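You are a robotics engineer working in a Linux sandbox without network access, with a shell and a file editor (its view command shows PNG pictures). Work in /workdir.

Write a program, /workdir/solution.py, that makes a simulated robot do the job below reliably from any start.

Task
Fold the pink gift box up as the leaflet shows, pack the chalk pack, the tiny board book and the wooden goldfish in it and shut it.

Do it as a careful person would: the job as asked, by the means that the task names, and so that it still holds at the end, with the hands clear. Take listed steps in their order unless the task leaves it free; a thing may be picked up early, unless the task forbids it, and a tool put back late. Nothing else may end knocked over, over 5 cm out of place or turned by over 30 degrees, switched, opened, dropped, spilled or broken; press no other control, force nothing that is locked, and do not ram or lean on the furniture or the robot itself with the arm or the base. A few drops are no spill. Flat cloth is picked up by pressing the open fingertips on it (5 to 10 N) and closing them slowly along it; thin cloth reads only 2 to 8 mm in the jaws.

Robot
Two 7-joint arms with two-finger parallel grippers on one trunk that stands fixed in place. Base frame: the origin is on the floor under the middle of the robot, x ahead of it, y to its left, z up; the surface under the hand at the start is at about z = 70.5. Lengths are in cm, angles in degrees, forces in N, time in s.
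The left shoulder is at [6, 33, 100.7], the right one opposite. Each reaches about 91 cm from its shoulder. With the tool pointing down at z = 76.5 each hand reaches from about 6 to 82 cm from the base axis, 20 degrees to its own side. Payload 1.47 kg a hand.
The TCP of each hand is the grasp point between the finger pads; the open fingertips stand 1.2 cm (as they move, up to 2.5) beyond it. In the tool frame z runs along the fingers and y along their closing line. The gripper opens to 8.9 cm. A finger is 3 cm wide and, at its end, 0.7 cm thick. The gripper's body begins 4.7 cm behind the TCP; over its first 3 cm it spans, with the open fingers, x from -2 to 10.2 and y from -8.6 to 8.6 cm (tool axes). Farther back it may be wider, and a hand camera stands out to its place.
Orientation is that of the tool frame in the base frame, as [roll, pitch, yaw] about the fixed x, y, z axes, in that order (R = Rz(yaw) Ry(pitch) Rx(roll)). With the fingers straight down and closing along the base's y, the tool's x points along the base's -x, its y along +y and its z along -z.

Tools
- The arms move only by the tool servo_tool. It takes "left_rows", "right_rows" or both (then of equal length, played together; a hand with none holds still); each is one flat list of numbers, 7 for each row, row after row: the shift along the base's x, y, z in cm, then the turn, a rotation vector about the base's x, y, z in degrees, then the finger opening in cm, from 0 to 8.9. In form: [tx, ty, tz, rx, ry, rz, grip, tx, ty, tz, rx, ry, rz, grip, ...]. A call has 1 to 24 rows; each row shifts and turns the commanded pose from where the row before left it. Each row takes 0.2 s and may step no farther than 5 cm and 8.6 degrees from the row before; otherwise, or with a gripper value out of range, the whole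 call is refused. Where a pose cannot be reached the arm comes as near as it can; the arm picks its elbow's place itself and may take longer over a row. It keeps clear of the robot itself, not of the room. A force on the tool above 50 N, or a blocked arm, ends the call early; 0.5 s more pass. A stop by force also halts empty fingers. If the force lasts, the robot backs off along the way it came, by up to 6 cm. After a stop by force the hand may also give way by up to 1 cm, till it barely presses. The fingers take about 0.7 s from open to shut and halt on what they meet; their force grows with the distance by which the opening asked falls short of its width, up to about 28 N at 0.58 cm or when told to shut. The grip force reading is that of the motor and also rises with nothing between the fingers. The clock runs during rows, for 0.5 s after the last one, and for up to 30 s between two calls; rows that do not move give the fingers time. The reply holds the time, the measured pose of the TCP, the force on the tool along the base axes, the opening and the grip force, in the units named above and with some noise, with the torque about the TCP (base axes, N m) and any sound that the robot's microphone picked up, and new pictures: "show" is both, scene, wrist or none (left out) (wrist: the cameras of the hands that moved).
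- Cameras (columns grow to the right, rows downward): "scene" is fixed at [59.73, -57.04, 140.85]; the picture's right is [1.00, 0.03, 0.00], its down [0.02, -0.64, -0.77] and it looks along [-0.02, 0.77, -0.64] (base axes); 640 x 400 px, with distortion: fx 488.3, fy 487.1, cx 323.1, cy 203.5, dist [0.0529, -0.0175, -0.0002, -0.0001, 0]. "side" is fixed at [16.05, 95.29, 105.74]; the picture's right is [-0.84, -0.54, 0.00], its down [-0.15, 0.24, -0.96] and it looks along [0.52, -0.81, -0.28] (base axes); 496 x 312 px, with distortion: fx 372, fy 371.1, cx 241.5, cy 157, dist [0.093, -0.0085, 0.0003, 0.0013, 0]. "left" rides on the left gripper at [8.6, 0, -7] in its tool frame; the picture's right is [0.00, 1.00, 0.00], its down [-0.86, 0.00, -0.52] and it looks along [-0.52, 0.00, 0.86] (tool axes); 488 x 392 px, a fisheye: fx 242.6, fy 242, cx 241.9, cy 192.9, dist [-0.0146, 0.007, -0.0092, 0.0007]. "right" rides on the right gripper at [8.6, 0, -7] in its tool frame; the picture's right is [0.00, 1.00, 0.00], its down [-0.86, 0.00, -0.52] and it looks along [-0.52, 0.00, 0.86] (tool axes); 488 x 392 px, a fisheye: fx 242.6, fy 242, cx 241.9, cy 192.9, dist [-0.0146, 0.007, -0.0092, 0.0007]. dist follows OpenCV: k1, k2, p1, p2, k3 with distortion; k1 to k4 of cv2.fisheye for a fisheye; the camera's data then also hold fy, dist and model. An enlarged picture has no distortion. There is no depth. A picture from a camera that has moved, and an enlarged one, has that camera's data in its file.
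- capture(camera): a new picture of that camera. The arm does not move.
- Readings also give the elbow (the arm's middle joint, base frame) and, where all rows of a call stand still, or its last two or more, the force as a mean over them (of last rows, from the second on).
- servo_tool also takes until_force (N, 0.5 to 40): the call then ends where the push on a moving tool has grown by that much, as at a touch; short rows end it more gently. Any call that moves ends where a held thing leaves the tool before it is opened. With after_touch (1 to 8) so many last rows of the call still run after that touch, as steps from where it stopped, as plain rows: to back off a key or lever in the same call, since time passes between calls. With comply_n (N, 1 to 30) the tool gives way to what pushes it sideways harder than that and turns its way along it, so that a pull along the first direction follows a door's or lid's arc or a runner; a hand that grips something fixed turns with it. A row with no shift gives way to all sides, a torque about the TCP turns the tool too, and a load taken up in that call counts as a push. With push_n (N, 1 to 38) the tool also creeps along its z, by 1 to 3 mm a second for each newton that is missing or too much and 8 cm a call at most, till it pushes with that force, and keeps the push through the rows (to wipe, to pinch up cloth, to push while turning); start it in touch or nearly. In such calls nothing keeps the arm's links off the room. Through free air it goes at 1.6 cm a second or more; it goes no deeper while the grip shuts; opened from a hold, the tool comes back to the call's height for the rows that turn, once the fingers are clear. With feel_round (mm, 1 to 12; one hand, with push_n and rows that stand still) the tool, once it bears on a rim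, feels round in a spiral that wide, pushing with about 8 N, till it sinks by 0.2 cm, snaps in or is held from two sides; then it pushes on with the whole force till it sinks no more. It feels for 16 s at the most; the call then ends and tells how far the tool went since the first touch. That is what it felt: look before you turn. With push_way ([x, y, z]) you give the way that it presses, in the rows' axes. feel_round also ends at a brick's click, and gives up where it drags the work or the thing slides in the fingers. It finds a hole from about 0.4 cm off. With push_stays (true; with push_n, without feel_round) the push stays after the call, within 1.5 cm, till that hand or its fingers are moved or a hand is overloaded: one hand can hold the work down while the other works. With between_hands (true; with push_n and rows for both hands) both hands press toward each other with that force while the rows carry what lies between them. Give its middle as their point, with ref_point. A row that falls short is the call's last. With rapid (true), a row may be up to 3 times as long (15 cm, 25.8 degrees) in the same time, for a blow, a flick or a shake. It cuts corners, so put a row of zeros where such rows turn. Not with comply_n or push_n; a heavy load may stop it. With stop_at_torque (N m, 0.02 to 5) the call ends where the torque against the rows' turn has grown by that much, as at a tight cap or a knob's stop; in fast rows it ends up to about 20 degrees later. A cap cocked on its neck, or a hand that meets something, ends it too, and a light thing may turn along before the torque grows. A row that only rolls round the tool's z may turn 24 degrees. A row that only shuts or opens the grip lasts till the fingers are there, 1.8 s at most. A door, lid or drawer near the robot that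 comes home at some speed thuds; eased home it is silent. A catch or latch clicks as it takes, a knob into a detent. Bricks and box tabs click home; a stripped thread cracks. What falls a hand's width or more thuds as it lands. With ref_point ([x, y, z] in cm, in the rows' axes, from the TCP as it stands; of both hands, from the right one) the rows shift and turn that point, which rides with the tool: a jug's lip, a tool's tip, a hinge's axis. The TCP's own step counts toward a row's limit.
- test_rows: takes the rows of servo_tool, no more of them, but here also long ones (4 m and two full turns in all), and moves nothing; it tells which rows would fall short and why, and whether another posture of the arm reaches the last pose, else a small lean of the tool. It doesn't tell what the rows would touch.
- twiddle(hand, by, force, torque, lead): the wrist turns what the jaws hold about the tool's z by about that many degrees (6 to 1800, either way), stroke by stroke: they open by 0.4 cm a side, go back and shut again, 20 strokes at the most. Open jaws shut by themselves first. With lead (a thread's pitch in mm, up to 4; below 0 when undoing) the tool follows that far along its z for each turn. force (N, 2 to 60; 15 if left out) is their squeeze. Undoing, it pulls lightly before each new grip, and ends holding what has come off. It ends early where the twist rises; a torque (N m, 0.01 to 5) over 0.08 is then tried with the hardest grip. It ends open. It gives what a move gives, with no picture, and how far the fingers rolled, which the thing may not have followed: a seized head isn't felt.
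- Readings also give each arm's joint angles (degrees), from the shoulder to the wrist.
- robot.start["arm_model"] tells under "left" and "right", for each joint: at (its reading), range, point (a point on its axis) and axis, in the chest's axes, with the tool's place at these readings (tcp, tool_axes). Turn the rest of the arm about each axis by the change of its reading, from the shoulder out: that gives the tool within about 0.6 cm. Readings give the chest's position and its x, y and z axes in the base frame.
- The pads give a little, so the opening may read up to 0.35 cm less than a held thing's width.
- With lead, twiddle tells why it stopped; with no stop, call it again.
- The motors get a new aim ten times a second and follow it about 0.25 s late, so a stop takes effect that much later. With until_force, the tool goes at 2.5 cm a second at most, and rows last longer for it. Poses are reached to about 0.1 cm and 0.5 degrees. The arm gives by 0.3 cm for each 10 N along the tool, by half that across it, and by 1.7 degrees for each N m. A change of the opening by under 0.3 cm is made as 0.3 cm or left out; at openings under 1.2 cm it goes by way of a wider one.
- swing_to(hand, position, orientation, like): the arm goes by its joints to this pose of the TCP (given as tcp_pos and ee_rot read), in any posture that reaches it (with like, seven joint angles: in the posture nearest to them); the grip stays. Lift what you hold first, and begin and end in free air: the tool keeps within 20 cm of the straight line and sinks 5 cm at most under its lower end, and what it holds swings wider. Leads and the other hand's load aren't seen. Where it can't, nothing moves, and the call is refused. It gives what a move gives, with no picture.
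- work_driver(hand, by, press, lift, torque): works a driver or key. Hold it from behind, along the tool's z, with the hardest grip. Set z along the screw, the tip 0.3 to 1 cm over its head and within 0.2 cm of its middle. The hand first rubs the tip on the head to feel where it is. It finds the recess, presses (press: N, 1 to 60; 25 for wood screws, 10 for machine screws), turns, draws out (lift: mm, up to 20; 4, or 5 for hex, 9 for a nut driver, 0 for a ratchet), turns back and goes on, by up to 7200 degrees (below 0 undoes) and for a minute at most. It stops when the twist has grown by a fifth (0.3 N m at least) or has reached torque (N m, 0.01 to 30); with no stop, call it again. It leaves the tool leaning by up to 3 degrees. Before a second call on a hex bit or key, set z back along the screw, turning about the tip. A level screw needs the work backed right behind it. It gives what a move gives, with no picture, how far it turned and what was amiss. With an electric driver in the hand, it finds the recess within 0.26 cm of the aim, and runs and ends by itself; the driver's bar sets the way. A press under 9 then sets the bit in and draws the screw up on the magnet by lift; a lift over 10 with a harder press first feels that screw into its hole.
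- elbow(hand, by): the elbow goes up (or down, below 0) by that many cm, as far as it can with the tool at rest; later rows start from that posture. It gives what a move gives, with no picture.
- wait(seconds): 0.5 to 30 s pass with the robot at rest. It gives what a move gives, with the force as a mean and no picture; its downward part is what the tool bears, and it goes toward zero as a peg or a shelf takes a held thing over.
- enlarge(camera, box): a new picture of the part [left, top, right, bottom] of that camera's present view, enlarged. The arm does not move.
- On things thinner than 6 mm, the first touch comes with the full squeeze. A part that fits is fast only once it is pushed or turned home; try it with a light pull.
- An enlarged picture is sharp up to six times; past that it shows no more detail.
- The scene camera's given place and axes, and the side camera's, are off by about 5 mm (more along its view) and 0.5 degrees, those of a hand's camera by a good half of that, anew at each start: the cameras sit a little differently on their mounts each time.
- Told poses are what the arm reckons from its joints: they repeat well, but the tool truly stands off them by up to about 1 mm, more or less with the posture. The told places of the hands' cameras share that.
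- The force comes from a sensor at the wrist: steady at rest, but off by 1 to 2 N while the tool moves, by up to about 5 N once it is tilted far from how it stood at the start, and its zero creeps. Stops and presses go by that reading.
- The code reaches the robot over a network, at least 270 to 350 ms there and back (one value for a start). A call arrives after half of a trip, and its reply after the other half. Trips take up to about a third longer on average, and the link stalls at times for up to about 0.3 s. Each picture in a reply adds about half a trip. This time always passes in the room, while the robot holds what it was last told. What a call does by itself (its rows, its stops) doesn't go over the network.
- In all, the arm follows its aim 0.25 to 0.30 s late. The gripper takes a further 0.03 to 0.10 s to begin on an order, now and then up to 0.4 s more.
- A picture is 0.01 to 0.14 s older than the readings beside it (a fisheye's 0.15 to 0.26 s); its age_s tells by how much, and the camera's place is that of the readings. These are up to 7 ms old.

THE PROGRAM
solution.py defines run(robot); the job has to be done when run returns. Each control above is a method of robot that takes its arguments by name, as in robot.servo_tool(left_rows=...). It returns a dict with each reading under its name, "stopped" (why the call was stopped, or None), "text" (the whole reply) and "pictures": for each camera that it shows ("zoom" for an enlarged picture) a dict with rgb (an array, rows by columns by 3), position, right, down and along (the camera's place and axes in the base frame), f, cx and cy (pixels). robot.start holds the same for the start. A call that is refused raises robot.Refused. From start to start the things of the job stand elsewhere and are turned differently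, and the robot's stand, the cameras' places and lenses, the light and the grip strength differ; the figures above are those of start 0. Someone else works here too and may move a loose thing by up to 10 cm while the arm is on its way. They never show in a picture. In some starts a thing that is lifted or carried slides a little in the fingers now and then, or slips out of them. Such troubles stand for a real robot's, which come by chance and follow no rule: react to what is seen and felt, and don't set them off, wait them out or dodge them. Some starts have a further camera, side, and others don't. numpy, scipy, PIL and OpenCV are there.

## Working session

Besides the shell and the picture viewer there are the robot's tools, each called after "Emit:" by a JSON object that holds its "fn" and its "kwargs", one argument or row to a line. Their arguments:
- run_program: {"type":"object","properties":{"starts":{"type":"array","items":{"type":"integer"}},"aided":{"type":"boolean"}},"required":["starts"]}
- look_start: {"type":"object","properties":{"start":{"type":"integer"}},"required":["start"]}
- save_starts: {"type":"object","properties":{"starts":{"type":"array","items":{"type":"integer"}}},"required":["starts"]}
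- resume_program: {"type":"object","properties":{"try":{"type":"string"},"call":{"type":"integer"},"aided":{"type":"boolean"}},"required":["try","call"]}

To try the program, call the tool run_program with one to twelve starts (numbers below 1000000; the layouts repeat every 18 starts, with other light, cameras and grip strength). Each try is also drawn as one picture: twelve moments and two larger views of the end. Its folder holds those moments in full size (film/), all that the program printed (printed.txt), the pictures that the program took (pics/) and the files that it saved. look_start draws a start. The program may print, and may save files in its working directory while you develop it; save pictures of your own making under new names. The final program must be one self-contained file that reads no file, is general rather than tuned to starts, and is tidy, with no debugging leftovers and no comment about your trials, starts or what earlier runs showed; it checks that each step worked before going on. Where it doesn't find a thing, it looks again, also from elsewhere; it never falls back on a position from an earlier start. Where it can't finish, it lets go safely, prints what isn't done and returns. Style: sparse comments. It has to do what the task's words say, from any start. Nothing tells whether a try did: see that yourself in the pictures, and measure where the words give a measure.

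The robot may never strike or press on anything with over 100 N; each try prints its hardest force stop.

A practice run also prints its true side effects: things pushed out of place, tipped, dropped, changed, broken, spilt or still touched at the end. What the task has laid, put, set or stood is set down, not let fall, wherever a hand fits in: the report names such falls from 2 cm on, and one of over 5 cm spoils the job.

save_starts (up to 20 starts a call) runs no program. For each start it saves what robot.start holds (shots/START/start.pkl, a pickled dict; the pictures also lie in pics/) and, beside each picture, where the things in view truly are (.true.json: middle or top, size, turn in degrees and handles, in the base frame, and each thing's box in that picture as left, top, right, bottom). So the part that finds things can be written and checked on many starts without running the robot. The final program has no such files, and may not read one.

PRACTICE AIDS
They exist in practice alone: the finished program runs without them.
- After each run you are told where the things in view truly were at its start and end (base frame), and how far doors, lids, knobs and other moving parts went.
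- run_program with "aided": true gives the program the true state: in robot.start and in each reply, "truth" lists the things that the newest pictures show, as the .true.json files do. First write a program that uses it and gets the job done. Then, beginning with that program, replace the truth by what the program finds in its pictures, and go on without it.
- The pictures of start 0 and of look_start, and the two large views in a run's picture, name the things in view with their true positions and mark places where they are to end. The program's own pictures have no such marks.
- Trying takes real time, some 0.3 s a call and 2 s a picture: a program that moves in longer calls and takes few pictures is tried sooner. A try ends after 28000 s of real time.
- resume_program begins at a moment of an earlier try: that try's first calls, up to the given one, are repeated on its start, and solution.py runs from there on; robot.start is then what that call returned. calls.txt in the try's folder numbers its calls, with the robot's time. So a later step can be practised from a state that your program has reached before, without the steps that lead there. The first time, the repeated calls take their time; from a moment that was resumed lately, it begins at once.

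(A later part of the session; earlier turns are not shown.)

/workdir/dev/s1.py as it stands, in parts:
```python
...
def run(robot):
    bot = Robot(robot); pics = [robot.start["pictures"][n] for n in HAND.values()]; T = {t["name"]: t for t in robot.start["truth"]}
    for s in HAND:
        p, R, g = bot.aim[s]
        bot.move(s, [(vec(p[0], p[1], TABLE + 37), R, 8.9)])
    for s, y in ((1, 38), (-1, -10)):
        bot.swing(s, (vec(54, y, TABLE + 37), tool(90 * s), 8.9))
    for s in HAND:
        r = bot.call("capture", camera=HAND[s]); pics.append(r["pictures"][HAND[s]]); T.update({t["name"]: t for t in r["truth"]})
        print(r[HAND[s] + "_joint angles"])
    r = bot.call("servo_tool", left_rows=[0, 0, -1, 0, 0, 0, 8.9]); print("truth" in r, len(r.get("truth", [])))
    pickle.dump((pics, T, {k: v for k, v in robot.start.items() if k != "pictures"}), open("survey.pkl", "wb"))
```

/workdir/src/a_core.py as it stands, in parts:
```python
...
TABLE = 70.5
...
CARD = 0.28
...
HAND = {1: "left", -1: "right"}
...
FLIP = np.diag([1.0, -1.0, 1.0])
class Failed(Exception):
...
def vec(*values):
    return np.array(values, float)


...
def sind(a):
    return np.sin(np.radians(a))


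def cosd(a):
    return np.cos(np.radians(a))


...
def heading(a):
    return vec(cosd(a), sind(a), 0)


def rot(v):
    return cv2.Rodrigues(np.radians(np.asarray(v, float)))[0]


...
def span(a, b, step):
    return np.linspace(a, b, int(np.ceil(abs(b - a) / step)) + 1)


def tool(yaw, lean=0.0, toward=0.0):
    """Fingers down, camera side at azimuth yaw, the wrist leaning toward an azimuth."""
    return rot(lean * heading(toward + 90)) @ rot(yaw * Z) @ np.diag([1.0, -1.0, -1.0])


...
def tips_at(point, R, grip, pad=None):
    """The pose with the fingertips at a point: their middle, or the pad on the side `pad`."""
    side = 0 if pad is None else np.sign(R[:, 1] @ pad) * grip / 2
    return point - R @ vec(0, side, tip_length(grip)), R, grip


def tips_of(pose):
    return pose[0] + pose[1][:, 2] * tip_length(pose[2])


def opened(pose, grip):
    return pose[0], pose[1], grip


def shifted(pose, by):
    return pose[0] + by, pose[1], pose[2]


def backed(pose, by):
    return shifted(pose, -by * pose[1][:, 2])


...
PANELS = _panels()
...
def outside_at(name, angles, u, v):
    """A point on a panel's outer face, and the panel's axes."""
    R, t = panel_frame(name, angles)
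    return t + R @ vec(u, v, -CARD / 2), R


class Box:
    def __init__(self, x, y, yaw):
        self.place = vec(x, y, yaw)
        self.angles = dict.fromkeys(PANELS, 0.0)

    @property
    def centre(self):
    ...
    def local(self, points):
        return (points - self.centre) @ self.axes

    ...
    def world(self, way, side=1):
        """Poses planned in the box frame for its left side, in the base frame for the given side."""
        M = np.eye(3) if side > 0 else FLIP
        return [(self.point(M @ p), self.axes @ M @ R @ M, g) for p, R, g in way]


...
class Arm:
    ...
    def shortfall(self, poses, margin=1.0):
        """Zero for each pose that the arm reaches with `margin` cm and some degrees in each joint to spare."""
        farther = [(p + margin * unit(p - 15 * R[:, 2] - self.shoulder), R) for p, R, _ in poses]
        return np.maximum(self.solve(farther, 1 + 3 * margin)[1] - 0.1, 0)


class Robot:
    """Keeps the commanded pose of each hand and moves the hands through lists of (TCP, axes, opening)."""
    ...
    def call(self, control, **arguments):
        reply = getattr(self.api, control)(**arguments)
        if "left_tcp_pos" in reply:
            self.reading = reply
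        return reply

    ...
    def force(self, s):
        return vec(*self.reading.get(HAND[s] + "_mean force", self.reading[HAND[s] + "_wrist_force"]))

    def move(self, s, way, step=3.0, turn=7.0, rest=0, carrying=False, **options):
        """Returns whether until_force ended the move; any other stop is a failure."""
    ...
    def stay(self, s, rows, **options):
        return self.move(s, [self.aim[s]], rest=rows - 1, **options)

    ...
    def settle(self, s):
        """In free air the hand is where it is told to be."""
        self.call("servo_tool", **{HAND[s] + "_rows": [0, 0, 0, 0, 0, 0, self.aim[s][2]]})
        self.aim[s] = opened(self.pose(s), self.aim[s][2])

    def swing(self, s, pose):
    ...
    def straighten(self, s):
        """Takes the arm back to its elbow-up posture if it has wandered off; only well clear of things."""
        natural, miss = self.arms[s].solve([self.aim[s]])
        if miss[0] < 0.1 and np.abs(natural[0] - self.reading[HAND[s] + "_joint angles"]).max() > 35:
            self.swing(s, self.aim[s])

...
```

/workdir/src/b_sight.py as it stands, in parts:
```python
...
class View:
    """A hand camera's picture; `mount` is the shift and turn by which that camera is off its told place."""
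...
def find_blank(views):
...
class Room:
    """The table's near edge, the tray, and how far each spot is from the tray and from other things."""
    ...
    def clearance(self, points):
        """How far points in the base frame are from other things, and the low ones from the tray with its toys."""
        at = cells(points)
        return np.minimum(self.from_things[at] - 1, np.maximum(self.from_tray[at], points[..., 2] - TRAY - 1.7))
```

```bash
cd /workdir; cat > src/c_ways.py <<'E'


# ---------------------------------------------------------------- ways of the fingertips (box frame, left side)

HIGH = 26.0
FINGERTIPS = np.array([(x * a, y * b, z) for a in (1, -1) for b in (1, -1) for x, y, z in (
    (1.2, 0.65, 0), (1.48, 0.65, -0.12), (1.6, 0.65, -0.4), (0.7, 1.3, -1.0))])


def between(keys, steps=6):
    return [key for a, b in zip(keys, keys[1:]) for key in np.linspace(a, b, steps, endpoint=False)] + [keys[-1]]


def porch(pose, by=7.0, beside=True):
    """The way in to a pose: from above the lid's height, beside the box or straight down, then along the fingers."""
    near = backed(pose, by)
    _, v, z = tips_of(near)
    return [shifted(near, vec(0, max(0, 17 - v) * beside, max(0, HIGH - z))), near]


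def poke(point, normal, R):
    """Shut fingers that touch a face at this point."""
    return tips_at(point - normal * np.max(FINGERTIPS @ R.T @ normal), R, 0.0)


def pad_behind(edge, along, normal, R, grip, depth, outward):
    """The outer pad behind a panel's edge, with the fingertip `depth` past that edge."""
    if R[:, 2] @ normal < 0:
        return tips_at(edge + depth * R[:, 2], R, grip, outward)
    return tips_at(edge - depth * along - 1.3 * abs(R[:, 0] @ normal) * normal, R, grip, outward)


def look_pose(around, height=33.0, away=21.0, lean=18.0):
    R = tool(around, lean, around)
    return away * heading(around) + height * Z - R @ vec(8.6, 0, -7), R, 8.9


def holder_pose(u, v, camera):
    """Shut fingers, leaning out to the side, that stand on the card at (u, v)."""
    return tips_at(vec(u, v - 0.5, CARD + 0.42), tool(camera, 40, 90), 0.0)


PARK = tips_at(vec(0, 24, HIGH + 2), tool(90, 20, 90), 0.0)
DRAG = tips_at(vec(1, 2, CARD), tool(90), 8.4)
HOLD_BEHIND = holder_pose(2.8, 1.5, 0)
HOLD_FLOOR = holder_pose(-1.2, 2, 180)
HOLD_SIDE = holder_pose(0, 14.2, 180)
CLAMP = tips_at(vec(-5.4, 4.2, 3.2), tool(90, 30, 90), 0.0)
SEAT = tips_at(vec(-1, 8.5, 6.2), tool(90), 0.0)
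BACKING = poke(vec(5.54, 0, 4.3), -U, tool(-30, 60, 55))
LID_PRESS = tips_at(vec(-3.6, 0, 6.1), tool(90), 0.0)


def front_way(a):
    edge, axes = outside_at("front", {"front": a}, -11.15, 3.5)
    R = rot(-np.interp(a, [0, 45, 90], [30, 15, 0]) * V) @ rot(-np.interp(a, [45, 100], [0, 15]) * U) @ tool(90)
    grip = np.interp(a, [60, 110], [5.5, 3.0])
    return pad_behind(edge, -axes[:, 0], axes[:, 2], R, grip, np.interp(a, [0, 45], [2.0, 1.3]), -U)


WING_EDGE, WING_OUTWARD = vec(20.2, 10.2, 0), vec(0.948, 0.317, 0)


def prise_way(lid, past):
    """Shut fingers flat against the wing's edge, `past` beyond it."""
    point, _ = outside_at("left wing", {"lid": lid}, *(WING_EDGE - past * WING_OUTWARD)[:2])
    return poke(point, -WING_OUTWARD, tool(108.5))


def back_lift_way(a, lid):
    """The outer pad under the flap's left edge; it turns to stay flat on that edge."""
    edge, _ = outside_at("flap", {"back": a, "lid": lid}, np.interp(a, [0, 62], [23.5, 24.5]), 7.2)
    R = rot(-34 * U) @ tool(-np.degrees(np.arctan2(sind(34) * sind(a + lid), cosd(a + lid))))
    return tips_at(edge + min(2.6, (edge[2] - 0.55) / cosd(34)) * R[:, 2], R, 4.0, U + V)


def back_way(a, lid, u, lean=0.0):
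    """Shut fingers behind the lid with their tips at u; short of upright their side meets the flap's edge."""
    edge, axes = outside_at("lid", {"back": a, "lid": lid}, 26.75, -2)
    R = tool(0, lean, 0)
    if a + lid + lean < 90:
        return tips_at(edge + R @ vec(1.6, 0, 27.15 - u), R, 0.0)
    return poke(edge - (26.75 - u) * axes[:, 0], axes[:, 2], R)


def ear_way(wall, wall_angle, b):
    """Shut fingers low on the ear, where their push hardly tilts its wall."""
    ear, front = "left " + wall + " ear", wall == "front"
    point, axes = outside_at(ear, {wall: wall_angle, ear: b}, -7.4 if front else 7.1, 12.1)
    toward = np.interp(b, [90, 150], [110, 95]) if front else np.interp(b, [0, 70, 150], [62, 118, 128])
    return poke(point, axes[:, 2], tool(20, 48, toward))


def lid_grip(back, lid, out=0):
    """The pads on the lid from above; they lie across its crease with the flap."""
    point, axes = outside_at("lid", {"back": back, "lid": lid}, 20.4, 3.3)
    R = rot(-(back + lid - 90) * V) @ tool(90, out, 90)
    return tips_at(point + CARD / 2 * axes[:, 2], R, CARD)


def side_tool(out, forward):
    return rot(-out * U) @ rot(-forward * V) @ tool(0)


def side_angles(a, b):
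    top = np.interp(b, [0, 26, 48, 115, 162, 180], [0, 14, 27, 97, 97, 82])
    return {"left outer": a, "left top": top, "left inner": b - top}


def side_way(a, b, depth):
    """The outer pad behind the inner wall, with the outer wall raised by a and the inner one by b more."""
    edge, axes = outside_at("left inner", side_angles(a, b), -1.5, 20.82)
    R = side_tool(38, np.interp(a, [40, 85], [0, 15]))
    return pad_behind(edge, axes[:, 1], axes[:, 2], R, 5.0, depth, V)


SIDE_KEYS = [(7, 8, 2.0), (20, 14, 2.2), (40, 20, 2.6), (90, 25, 3.0), (90, 67, 2.55), (90, 110, 2.1)]


def side_fork_way(a, b):
    """The inner finger rolls the inner wall over while the outer one backs the outer wall."""
    reach = np.interp(b, [90, 150, 180], [2.8, 4.2, 3.55])
    point, axes = outside_at("left inner", side_angles(a, b), -1.5, 15.31 + reach)
    out = np.interp(a + b, [140, 180, 225], [36, 25, 0])
    R = side_tool(out, np.interp(out, [10, 36], [24, 15]))
    point = point - 1.3 * abs(R[:, 0] @ axes[:, 2]) * axes[:, 2]
    outer = np.interp(b, [50, 90, 120, 180], [10.4, 9.4, 9.15, 8.97]) + 8 * cosd(a)
    return tips_at(point, R, min(4.5, (outer - point[1]) / cosd(out)), -V)


def stow_pose(u, v, height, lean, grip):
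    return tips_at(vec(u, v, height), tool(180, lean, 180), grip)


def wing_way(back, lid, b):
    point, axes = outside_at("left wing", {"back": back, "lid": lid, "left wing": b}, 17.3, 11.4)
    toward = np.interp(b, [0, 70, 160], [70, 110, 135])
    return poke(point, axes[:, 2], tool(toward + 180, 68, toward))


def flap_grip(back, lid, f):
    """From the side, so that bending the flap only rolls the wrist."""
    point, axes = outside_at("flap", {"back": back, "lid": lid, "flap": f}, 25.5, 4.5)
    R = rot(-(back + lid + f - 90) * V) @ tool(90, 82, 90)
    return tips_at(point + CARD / 2 * axes[:, 2], R, CARD)


FLAP_KEYS = [(2.6, 20.5), (2.4, 19.3), (1.3, 17.8), (0.5, 16.4), (0.2, 15.4), (-0.1, 14.6)]
WEDGE_KEYS = [(16, 108, 2.5, 4.2, 15), (18, 109, 2.7, 4.2, 15), (30, 110, 4.2, 4.1, 8), (45, 111, 5.5, 4.0, 0),
              (56, 111, 5.5, 4.0, 0), (62, 111, 5.5, 3.9, 0), (67, 110, 5.5, 3.6, 0)]
LID_KEYS = [(67, 15, 5.8, 5.5), (69, 12, 7.0, 5.5), (76, 5, 7.5, 5.2), (83, 0, 7.5, 4.5)]


def flap_way(u, z):
    """The front finger presses the flap down; the back one waits behind the lid."""
    return tips_at(vec(u, 1.15, z), tool(90, 15, 90), 7.0, -U)


def wedge_way(lid, flap, on_lid, on_flap, out):
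    """One fingertip on the lid and one on the flap, each so far from the crease between them."""
    angles = {"back": 90, "lid": lid, "flap": flap}
    a, b = outside_at("lid", angles, 21.55 - on_lid, 1)[0], outside_at("flap", angles, 21.55 + on_flap, 1)[0]
    tilt = rot(-np.degrees(np.arctan2(a[2] - b[2], a[0] - b[0])) * V)
    return tips_at(a + tilt @ Z * 1.25 * sind(out), tilt @ tool(90, out, 90), np.linalg.norm(a - b), U)


def lid_way(lid, lean, grip, on_lid):
    point, _ = outside_at("lid", {"back": 90, "lid": lid}, 21.55 - on_lid, 1)
    return tips_at(point, rot(-lean * V) @ tool(90), grip, U)


# ---------------------------------------------------------------- where the box has to lie for each step

class Needs:
    """Poses of the working hand and of the other one, and spots (u, v) that must be on the table or past its edge."""

    def __init__(self, work, other, on_table=((-5.4, 4.2), (-5.4, -4.2)), off_table=()):
        self.work, self.other = ([pose for way in ways for pose in porch(way[0], beside=False) + way] for ways in (work, other))
        self.on_table, self.off_table = (np.array([(*p, 0) for p in spots]).reshape(-1, 3) for spots in (on_table, off_table))
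        self.clamped = any(way[0] is CLAMP for way in other)

    def ways(self, s):
        return [(hand, way) for hand, way in ((s, self.work), (-s, self.other)) if way]

    def lack_of_room(self, s, places, room, margin):
        body = np.array([(0, 1, 2.4), (0, -1, 2.4), (0, 8.6, -6), (0, -8.6, -6), (10.4, 0, -8), (0, 0, -20)])
        points = [pose[0] + (body + np.outer([1, -1, 0, 0, 0, 0], V) * pose[2] / 2) @ pose[1].T
                  for pose in (Box(0, 0, 0).world(way, hand) for hand, way in self.ways(s)) for pose in pose]
        lack = np.maximum(0, 1.8 + margin - room.clearance(placed(np.concatenate(points) - TABLE * Z, places)).min(1))
        on, off = (placed(spots * (1, s, 1), places)[..., 0] - room.edge for spots in (self.on_table, self.off_table))
        return lack + np.maximum(0, 0.3 + 0.7 * margin - on).sum(1) + np.maximum(0, off + 0.9 + 0.9 * margin).sum(1)

    def lack_of_reach(self, s, places, arms, margin):
        return sum(arms[hand].shortfall([pose for place in places for pose in Box(*place).world(way, hand)], 0.7 + 1.8 * margin)
                   .reshape(len(places), -1).max(1) for hand, way in self.ways(s))


def placed(points, places):
    """Points of the box frame in the base frame, for each of several places of the box."""
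    turns = Rotation.from_euler("z", places[:, 2:], degrees=True).as_matrix()
    return points @ turns.mT + np.c_[places[:, :2], np.full(len(places), TABLE)][:, None]


FOR_FRONT = Needs([[shifted(front_way(0), -3 * U)] + [front_way(a) for a in (45, 90, 148)]], [[HOLD_BEHIND]],
                  on_table=[(-3.5, 0)], off_table=[(-10, 1.9), (-10, 5.1)])
FOR_BACK = Needs([[prise_way(0, -2.5)], [shifted(back_lift_way(0, 12), 2.5 * V), back_lift_way(63, 35)],
                  [shifted(back_way(28, 18, 23), 3 * U), back_way(128, 33, 25.4)],
                  [shifted(back_way(74, 18, 12, 20), 3 * U), back_way(143, 18, 11.6, 5)]],
                 [[HOLD_FLOOR], [HOLD_SIDE]], on_table=[(-4.5, -2), (-2, -14.2)])
FOR_EARS = Needs([[ear_way(wall, 85, b) for b in (-20, 30, 90, 158)] for wall in ("back", "front")], [[CLAMP]])
FOR_SIDE = Needs([[shifted(side_way(*SIDE_KEYS[0]), V)] + [side_way(*key) for key in SIDE_KEYS[2:]],
                  [side_fork_way(25, 57), side_fork_way(90, 120), side_fork_way(90, 180)],
                  [lid_grip(75, 18), lid_grip(98, -20)], [SEAT]], [[CLAMP]])
FOR_PACKING = Needs([[stow_pose(0.9, v, 1.2, lean, 5)] for v, lean in ((-3.2, 10), (3.2, 10), (0, 20))], [])
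FOR_WING = Needs([[wing_way(90, 0, b) for b in (-25, 70, 165)]], [[lid_grip(90, 0, 30)]])
FOR_SHUTTING = Needs([[flap_grip(90, 0, 0), flap_grip(90, 0, 92)], [flap_way(*FLAP_KEYS[0]), wedge_way(*WEDGE_KEYS[-1]), LID_PRESS]],
                     [[shifted(BACKING, 2 * U)]], on_table=[(-6, 9), (-6, -9)])
E
cat > src/d_ops.py <<'E'


# ---------------------------------------------------------------- looking, holding and shifting the box

class Bench:
    def __init__(self, robot):
        self.bot = Robot(robot)
        self.mounts = {s: np.zeros(6) for s in HAND}
        self.box = self.room = None
        self.holder, self.held_at = None, None

    def go(self, s, way, **options):
        return self.bot.move(s, self.box.world(way, s), **options)

    def glide(self, s, pose, **options):
        self.bot.glide(s, self.box.world([pose], s)[0], **options)

    def planned(self, s):
        p, R, grip = self.bot.aim[s]
        M = np.eye(3) if s > 0 else FLIP
        return M @ self.box.local(p), M @ self.box.axes.T @ R @ M, grip

    def direction(self, s, way):
        return (self.box.axes @ (way * (1, s, 1))).tolist()

    def reaches(self, s, way, box=None, margin=0.7):
        return not self.bot.arms[s].shortfall((box or self.box).world(way, s), margin).any()

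    def park(self, s):
        if s != self.holder and tips_of(self.planned(s))[1] < 21:
            self.glide(s, opened(PARK, self.bot.aim[s][2]))

    def enter(self, s, pose, by=7.0, beside=True):
        """Brings the hand from up high to `by` short of the pose."""
        far, near = porch(pose, by, beside)
        self.park(-s)
        self.glide(s, far)
        self.bot.straighten(s)
        self.go(s, [near])
        self.bot.settle(s)

    def leave(self, s, by=7.0, beside=True):
        self.go(s, porch(self.planned(s), by, beside)[::-1], step=2.0)
        self.bot.settle(s)

    def touch_down(self, s, pose, beside=False, force=4.0):
        """Lowers the fingers from above until they touch, at about this pose."""
        self.enter(s, shifted(pose, 2.5 * Z), 4 * beside, beside)
        early = self.go(s, [shifted(pose, 2.5 * Z), shifted(pose, 0.7 * Z)], until_force=8)
        if early or not self.go(s, [shifted(pose, -0.8 * Z)], step=0.15, until_force=force):
            raise Failed("the fingers touch at the wrong height")

    def press(self, s, force, rows=8):
        self.bot.stay(s, rows, push_n=force, push_way=[0, 0, -1], push_stays=True)

    def ease(self, s):
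        """Takes the downward push off without letting go."""
        self.bot.move(s, [shifted(self.bot.aim[s], 0.03 * max(0, self.bot.force(s)[2]) * Z)], step=0.3)
        self.bot.settle(s)

    def holds(self, s, pose):
        if self.holder == s and self.held_at is pose:
            return True
        self.let_go()
        return False

    def hold_down(self, s, pose, force):
        if self.holds(s, pose):
            return
        self.touch_down(s, pose, beside=True)
        self.holder, self.held_at, slack = s, pose, np.zeros(3)
        for rows in (10, 4, 4):
            self.bot.move(s, [shifted(self.bot.aim[s], slack)], rest=rows, push_n=force, push_way=[0, 0, -1], push_stays=True)
            slack = self.bot.force(s) * (1, 1, 0) / 35
            if np.linalg.norm(slack) < 0.04:
                break
        self.look_while_held()

    def pinch(self, s, pose, opening, by=9.0, beside=True):
        """Takes a panel by its faces."""
        self.enter(s, opened(pose, opening), by, beside)
        if self.go(s, [opened(pose, opening)], step=1.5, until_force=8):
            raise Failed("the fingers meet something on their way in")
        self.bot.move(s, [opened(self.bot.aim[s], g) for g in span(opening, 1.4, 0.5)])
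        self.bot.grip(s, 0.0)
        if not 0.1 < self.bot.pose(s)[2] < 0.7:
            raise Failed("the card isn't between the fingers")

    def clamp(self, s):
        """Holds the box by its front wall."""
        if not self.holds(s, CLAMP):
            self.pinch(s, CLAMP, 3.5)
            self.holder, self.held_at = s, CLAMP
            self.box.angles["front"] = 90
            self.look_while_held()

    def look_while_held(self):
        self.look()
        if np.linalg.norm(self.planned(self.holder)[0] - self.held_at[0]) > 2.0:
            raise Failed("the box isn't where it was")

    def let_go(self):
        s, pose = self.holder, self.held_at
        if s is None:
            return
        self.holder = self.held_at = None
        if self.bot.pose(s)[2] > 0.1:
            self.bot.grip(s, 3.5 if pose is CLAMP else 5.0)
        self.bot.move(s, [shifted(self.bot.aim[s], 1.5 * Z)], step=0.5)
        self.leave(s, 9)

    def retreat(self):
        """Takes both hands off the box, whatever they were doing."""
        for s in sorted(HAND, key=lambda s: s == self.holder):
            try:
                if s == self.holder:
                    self.let_go()
                elif tips_of(self.planned(s))[2] < HIGH - 1:
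                    if 0.1 < self.bot.pose(s)[2] and self.bot.aim[s][2] < self.bot.pose(s)[2] - 0.1:
                        self.bot.grip(s, min(8.9, self.bot.pose(s)[2] + 2.5))
                    self.leave(s, 8, beside=False)
            except Failed:
                self.bot.settle(s)

    def survey(self):
        views = [View(self.bot.reading["pictures"][name], self.mounts[s]) for s, name in HAND.items()]
        for s in HAND:
            p, R, _ = self.bot.aim[s]
            self.bot.move(s, [(vec(p[0], p[1], TABLE + 37), R, 8.9)])
        for x, y in ((54, 38), (46, 48), (62, 28)):
            for s in HAND:
                self.bot.swing(s, (vec(x, y if s > 0 else y - 48, TABLE + 37), tool(90 * s), 8.9))
            views += [self.view(s) for s in HAND]
            place = find_blank(views)
            if place is not None:
                self.box, self.room = Box(*place), Room(views, place)
                return
            views = []
        raise Failed("the flat box isn't to be seen")

    def view(self, s):
        self.bot.stay(s, 1)
        return View(self.bot.call("capture", camera=HAND[s])["pictures"][HAND[s]], self.mounts[s])

    def views_from(self, s, choices):
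        for around in choices:
            if self.reaches(s, [look_pose(around)]):
                self.glide(s, look_pose(around))
                return [self.view(s)]
        return []

    def look(self):
        free = [s for s in HAND if s != self.holder]
        views = [view for s in free for view in self.views_from(s, (125, 110, 95, 140, 80))]
        if len(views) < 2:
            views += [view for s in free for view in self.views_from(s, (70, 85, 55, 150))]
        self.update(views)

    def plan(self, needs, sides):
        """The working side and the place to which the box has to go first, if any."""
        now, outline = self.box.place, self.box.outline()

        def lack(s, places, margin):
            return needs.lack_of_room(s, places, self.room, margin) + needs.lack_of_reach(s, places, self.bot.arms, margin)

        here = {s: lack(s, now[None], 0)[0] for s in sides}
        if min(here.values()) == 0:
            return min(sides, key=here.get), None
        places = np.array([(self.room.edge + x, y, yaw) for x in np.arange(4.5, 17) for y in range(4, 42, 2) for yaw in range(-36, 37, 6)])
        least = min(0.8, self.room.clearance(self.box.point(outline)).min())
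        crowded = sum(np.maximum(0, wanted - self.room.clearance(placed(outline, now + (places - now) * f)).min(1))
                      for f, wanted in ((0.25, least), (0.5, least), (0.75, least), (1, 2.0)))
        effort = np.linalg.norm(places[:, :2] - now[:2], axis=1) / 20 + (abs(places[:, 2] - now[2]) + abs(places[:, 2])) / 80
        best = (np.inf, None, None)
        for s in sides:
            cost = effort + 0.5 * sides.index(s) + 5 * (crowded + needs.lack_of_room(s, places, self.room, 1))
            for batch in np.array_split(np.argsort(cost)[:1600], 20):
                if cost[batch[0]] >= best[0]:
                    break
                total = cost[batch] + 5 * needs.lack_of_reach(s, places[batch], self.bot.arms, 1)
                if total.min() < best[0]:
                    best = (total.min(), s, places[batch[total.argmin()]])
        _, s, goal = best
        return s, goal if lack(s, goal[None], 0)[0] < here[s] - 0.05 or here[s] < 0.05 < lack(s, goal[None], 0)[0] + here[s] - 0.05 else None

    def bring(self, needs, *sides):
        """Shifts the box to where both hands can do a step; returns the side that is to work."""
        for _ in range(4):
            s, goal = self.plan(needs, sides)
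            if goal is None:
                return s
            if self.box.angles["front"] < 60:
                self.drag(goal)
            else:
                hands = [self.holder] * (self.held_at is CLAMP) + [-s] * needs.clamped
                able = [h for h in hands if all(self.reaches(h, [CLAMP], box) for box in (self.box, Box(*goal)))]
                self.slide((able + [1])[0], goal)
            self.look()
        raise Failed("the box doesn't go where it is needed")

    def way_to(self, s, goal):
        """The hand's way that takes the box along to the goal."""
        start, pose = self.box.place, self.planned(s)
        return [Box(*(start + (goal - start) * f)).world([pose], s)[0] for f in span(0, 1, 0.2)[1:]]

    def drag(self, goal):
        self.let_go()
        self.touch_down(1, DRAG)
        push = dict(push_n=12, push_way=[0, 0, -1])
        self.bot.stay(1, 5, **push)
        self.bot.move(1, self.way_to(1, goal + (goal - self.box.place) * (0.05, 0.05, 0.15)), step=0.7, turn=2.5, rest=2, **push)
        self.box.place = goal
        self.bot.move(1, [shifted(self.bot.aim[1], 1.5 * Z)], step=0.5)
        self.leave(1, 0, beside=False)

    def slide(self, s, goal):
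        self.clamp(s)
        self.ease(s)
        self.bot.move(s, self.way_to(s, goal), step=1.0, turn=3.0)
        self.box.place = goal


# ---------------------------------------------------------------- the steps of the job

class Job(Bench):
    def angle(self, s, *parts):
        return sum(self.box.angles[HAND[s] + " " + part] for part in parts)

    def expect(self, angles):
        """What a step is to change; the next look starts from these angles and searches them anew."""
        self.box.angles.update(angles)
        self.box.unsure |= set(angles)

    def wait(self, seconds):
        self.bot.call("wait", seconds=seconds)

    def fold_front(self):
        s = self.bring(FOR_FRONT, -1, 1)
        self.hold_down(-s, HOLD_BEHIND, 22)
        first = max(0, self.box.angles["front"] - 20)
        outside = shifted(front_way(first), -3 * U)
        self.expect({"front": 83})
        self.enter(s, outside, beside=False)
        self.go(s, [outside] + [front_way(a) for a in span(first, 148, 5)], step=0.65, rest=2)
        self.wait(20)
        self.go(s, [front_way(a) for a in span(148, 70, 6)], step=0.6)
        self.leave(s, 5)

    def prise_lid(self, force):
        """Lifts the lid by friction on its wing's edge until its crease keeps a bend."""
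        s = self.bring(FOR_BACK, 1, -1)
        self.hold_down(-s, HOLD_FLOOR, 22)
        self.touch_down(s, prise_way(0, -0.8), force=2.5)
        off = (self.planned(s)[0] - prise_way(0, -0.8)[0])[2] * Z - 0.03 * Z
        self.expect({"lid": 13})
        self.go(s, [shifted(prise_way(0, past), off) for past in (-0.8, 0.3)], step=0.2)

        def push(lid):
            return dict(push_n=force, push_way=self.direction(s, -rot(-lid * V) @ WING_OUTWARD))

        self.bot.stay(s, 6, **push(0))
        self.bot.aim[s] = self.box.world([prise_way(0, 0.3)], s)[0]
        for lid in (0, 17, 34):
            self.go(s, [prise_way(lid + more, 0.3) for more in (8.5, 17)], step=0.3, **push(lid + 8.5))
            if np.linalg.norm(self.bot.force(s)) < 2:
                break
        self.go(s, [shifted(self.planned(s), 3.5 * WING_OUTWARD)], step=0.5)
        self.leave(s, 0, beside=False)

    def lift_back(self):
        s = self.bring(FOR_BACK, 1, -1)
        self.hold_down(-s, HOLD_FLOOR, 22)
        back, lid = self.box.angles["back"], self.box.angles["lid"]
        way = [back_lift_way(a, lid + min(20, (a - back) * 4 / 3)) for a in span(back, 63, 3)]
        outside = shifted(way[0], 2.5 * V)
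        self.expect({"back": 28, "lid": 17})
        self.enter(s, shifted(outside, 1.5 * Z), 0, beside=False)
        self.go(s, [outside, way[0]], step=0.5)
        self.go(s, way, step=1.0, rest=2)
        self.go(s, way[:len(way) // 4:-1], step=1.2)
        self.go(s, [shifted(self.planned(s), 5 * V)])
        self.leave(s, 0, beside=False)

    def push_back(self):
        """First by the flap's edge, where the fingers get behind; once it stands, low down and far over."""
        s = self.bring(FOR_BACK, 1, -1)
        self.hold_down(-s, HOLD_SIDE, 26)
        back, lid = self.box.angles["back"], self.box.angles["lid"]
        if back < 60:
            keys = [(back, lid, 23.0, 0), (60, lid + 15, 23.6, 0), (95, lid + 15, 24.4, 0), (128, lid + 15, 25.4, 0)]
        else:
            keys = [(back, lid, 12, max(15, 112 - back - lid)), (100, lid, 12, 15), (143, lid, 11.6, 5)]
        way = [back_way(*key) for key in between(keys, 11)]
        self.expect({"back": 74 if back < 60 else 86, "lid": lid})
        self.enter(s, shifted(way[0], 3 * U), 0, beside=False)
        self.go(s, way, step=1.3, rest=2)
        self.wait(5 if back < 60 else 20)
        self.go(s, [pose for pose in way[::-1] if pose[0][0] < 9] + [shifted(way[0], 2 * U)], step=1.3)
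        self.leave(s, 0, beside=False)

    def steady(self, needs, s):
        self.bring(needs, s)
        self.clamp(-s)
        self.press(-s, 11)

    def fold_ear(self, s, wall, top):
        self.steady(FOR_EARS, s)
        lean, first = self.box.angles[wall], self.angle(s, wall + " ear") - 20
        self.expect({HAND[s] + " " + wall + " ear": 90, "back": self.box.angles["back"]})
        self.enter(s, ear_way(wall, lean, first))
        self.go(s, [ear_way(wall, lean, first)], step=1.5)
        self.go(s, [ear_way(wall, lean, b) for b in span(first, top, 8)], step=0.7, rest=2)
        self.wait(10)
        self.go(s, [ear_way(wall, lean, b) for b in span(top, 65, 8)], step=0.7)
        self.leave(s, 8)

    def square_lid(self, s, more):
        """Stands the back wall upright and straightens the lid, so that neither is in the side wall's way."""
        self.steady(FOR_SIDE, s)
        now = self.box.angles["back"], self.box.angles["lid"]
        over = 98 + more * (now[0] < 82), -20 - more * (sum(now) > 92)
        self.expect({"back": 83, "lid": -2})
        self.pinch(s, lid_grip(*now), 7.0, beside=False)
        self.go(s, [opened(lid_grip(*key), 0.0) for key in between([now, over], 10)], step=0.4, turn=2, rest=4)
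        self.wait(5)
        self.go(s, [opened(lid_grip(88, -3), 0.0)], step=0.4, turn=2, rest=2)
        self.bot.grip(s, 5.0)
        self.leave(s, 9, beside=False)

    def raise_side(self, s):
        """The holding hand tips the box, so that the other one gets a finger under the side."""
        self.steady(FOR_SIDE, s)
        a, b = self.angle(s, "outer"), self.angle(s, "top", "inner")
        keys = [key for key in SIDE_KEYS if key[0] > a + 5]
        way = [side_way(*key) for key in between([(a - 8, b, 2.0)] * (a > 12) + keys, 8)]
        self.expect({HAND[s] + " " + part: value for part, value in (("outer", 51), ("top", 44), ("inner", 10))})
        self.enter(s, shifted(way[0], V), 5)
        if a <= 12:
            self.ease(-s)
            level, pivot = self.planned(-s), (9.0 if self.angle(-s, "outer") > 60 else 20.8) * V
            tip = rot(-np.degrees(2.9 / (20.8 + pivot[1])) * U)
            self.go(-s, [(pivot + tip @ (level[0] - pivot), tip @ level[1], 0.0)], step=0.3, turn=1, rest=2)
        self.go(s, [shifted(way[0], V), way[0]], step=0.7)
        if a <= 12:
            self.go(-s, [level], step=0.3, turn=1)
            self.press(-s, 11)
        self.go(s, way, step=0.6)
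        self.go(s, [shifted(self.planned(s), vec(0, v, 5)) for v in (3, 14)], step=1.2)
        self.leave(s, 0)

    def roll_side(self, s):
        self.steady(FOR_SIDE, s)
        a, b = self.angle(s, "outer"), self.angle(s, "top", "inner") + 3
        keys = [(a - 25, b), (a, b), (90, b + 15), (90, 180)]
        self.expect({HAND[s] + " " + part: value for part, value in (("outer", 90), ("top", 80), ("inner", 100))})
        self.enter(s, side_fork_way(*keys[0]), 5)
        self.go(s, [side_fork_way(*key) for key in between(keys[:3])], step=0.7)
        self.go(s, [side_fork_way(90, x) for x in span(b + 15, 180, 4)], step=0.4, rest=2)
        self.bot.grip(s, 3.0)
        self.leave(s, 7)

    def seat_side(self, s, force):
        """Presses the top of the side wall until its tabs are down in their slots."""
        self.steady(FOR_SIDE, s)
        self.touch_down(s, SEAT, beside=True)
        self.bot.stay(s, 14, push_n=force, push_way=[0, 0, -1])
        home = tips_of(self.bot.pose(s))[2] - TABLE < 6.15
        self.bot.move(s, [shifted(self.bot.aim[s], 2 * Z)], step=0.5)
        self.leave(s, 4)
        if home:
            self.seated.add(s)
            self.box.angles.update({HAND[s] + " top": 90, HAND[s] + " inner": 90})

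    def fold_wing(self, s, top):
        self.bring(FOR_WING, s)
        if self.holder != -s or self.held_at is CLAMP:
            self.let_go()
            pose = lid_grip(self.box.angles["back"], self.box.angles["lid"], 30)
            self.pinch(-s, pose, 7.0, beside=False)
            self.holder, self.held_at = -s, pose
            self.look_while_held()
        back, lid, first = self.box.angles["back"], self.box.angles["lid"], self.angle(s, "wing") - 25
        self.expect({HAND[s] + " wing": 92})
        self.enter(s, wing_way(back, lid, first))
        self.go(s, [wing_way(back, lid, first)], step=1.5)
        self.go(s, [wing_way(back, lid, b) for b in span(first, top, 8)], step=0.7, rest=2)
        self.wait(10)
        self.go(s, [wing_way(back, lid, b) for b in span(top, 65, 8)], step=0.7)
        self.leave(s, 8)

    def back_up(self):
        """One hand stands behind the back wall; returns the other."""
        s = self.bring(FOR_SHUTTING, -1, 1)
        if not self.holds(-s, BACKING):
            self.look()
            self.enter(-s, shifted(BACKING, 2 * U), 6)
            self.go(-s, [shifted(BACKING, 2 * U), shifted(BACKING, 0.5 * U)], step=1.5)
            self.go(-s, [BACKING], step=0.3)
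            self.holder, self.held_at = -s, BACKING
            self.look_while_held()
        return s

    def bend_flap(self, top):
        s = self.back_up()
        back, lid, now = (self.box.angles[name] for name in ("back", "lid", "flap"))
        self.expect({"flap": 47, "lid": lid})
        self.pinch(s, flap_grip(back, lid, now), 6.0)
        self.go(s, [opened(flap_grip(back, lid, f), 0.0) for f in span(now, top, 4)], turn=4, rest=2)
        self.wait(5)
        self.go(s, [opened(flap_grip(back, lid, f), 0.0) for f in span(top, top - 44, 5)], turn=5)
        self.bot.grip(s, 2.0)
        self.leave(s, 9)

    def tuck(self):
        """Brings the lid down with its flap held in, until the flap is inside the front wall."""
        s = self.back_up()
        self.expect({"flap": 97, "lid": 82})
        self.enter(s, flap_way(*FLAP_KEYS[0]), 4.5, beside=False)
        self.go(s, [flap_way(*FLAP_KEYS[0])], step=1.5)
        self.go(s, [flap_way(*key) for key in FLAP_KEYS], step=0.4)
        self.go(s, [wedge_way(*key) for key in between(WEDGE_KEYS, 5)], step=0.4, turn=3)
        self.go(s, [lid_way(*key) for key in between(LID_KEYS, 5)], step=0.4, turn=3, rest=2)
        self.go(s, [shifted(self.planned(s), 1.5 * Z)], step=0.5)
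        self.leave(s, 0, beside=False)

    def press_lid(self):
        s = self.back_up()
        self.expect({"flap": 88, "lid": 91})
        self.enter(s, shifted(LID_PRESS, 5 * Z), 0, beside=False)
        self.go(s, [shifted(LID_PRESS, -0.3 * Z)], step=0.3, until_force=9)
        self.bot.stay(s, 10, push_n=10, push_way=[0, 0, -1])
        self.bot.move(s, [shifted(self.bot.aim[s], 2 * Z)], step=0.5)
        self.leave(s, 0, beside=False)
E
python3 - <<'E'
p='/workdir/src/a_core.py'; s=open(p).read()
s=s.replace('''        self.angles = dict.fromkeys(PANELS, 0.0)
''','''        self.angles = dict.fromkeys(PANELS, 0.0)
        self.unsure = set()
''')
open(p,'w').write(s)
p='/workdir/src/d_ops.py'; s=open(p).read()
s=s.replace('''return s, goal if lack(s, goal[None], 0)[0] < here[s] - 0.05 or here[s] < 0.05 < lack(s, goal[None], 0)[0] + here[s] - 0.05 else None''','''return s, goal if lack(s, goal[None], 0)[0] < here[s] - 0.1 else None''')
open(p,'w').write(s)
E
```

```text
(no output)
```

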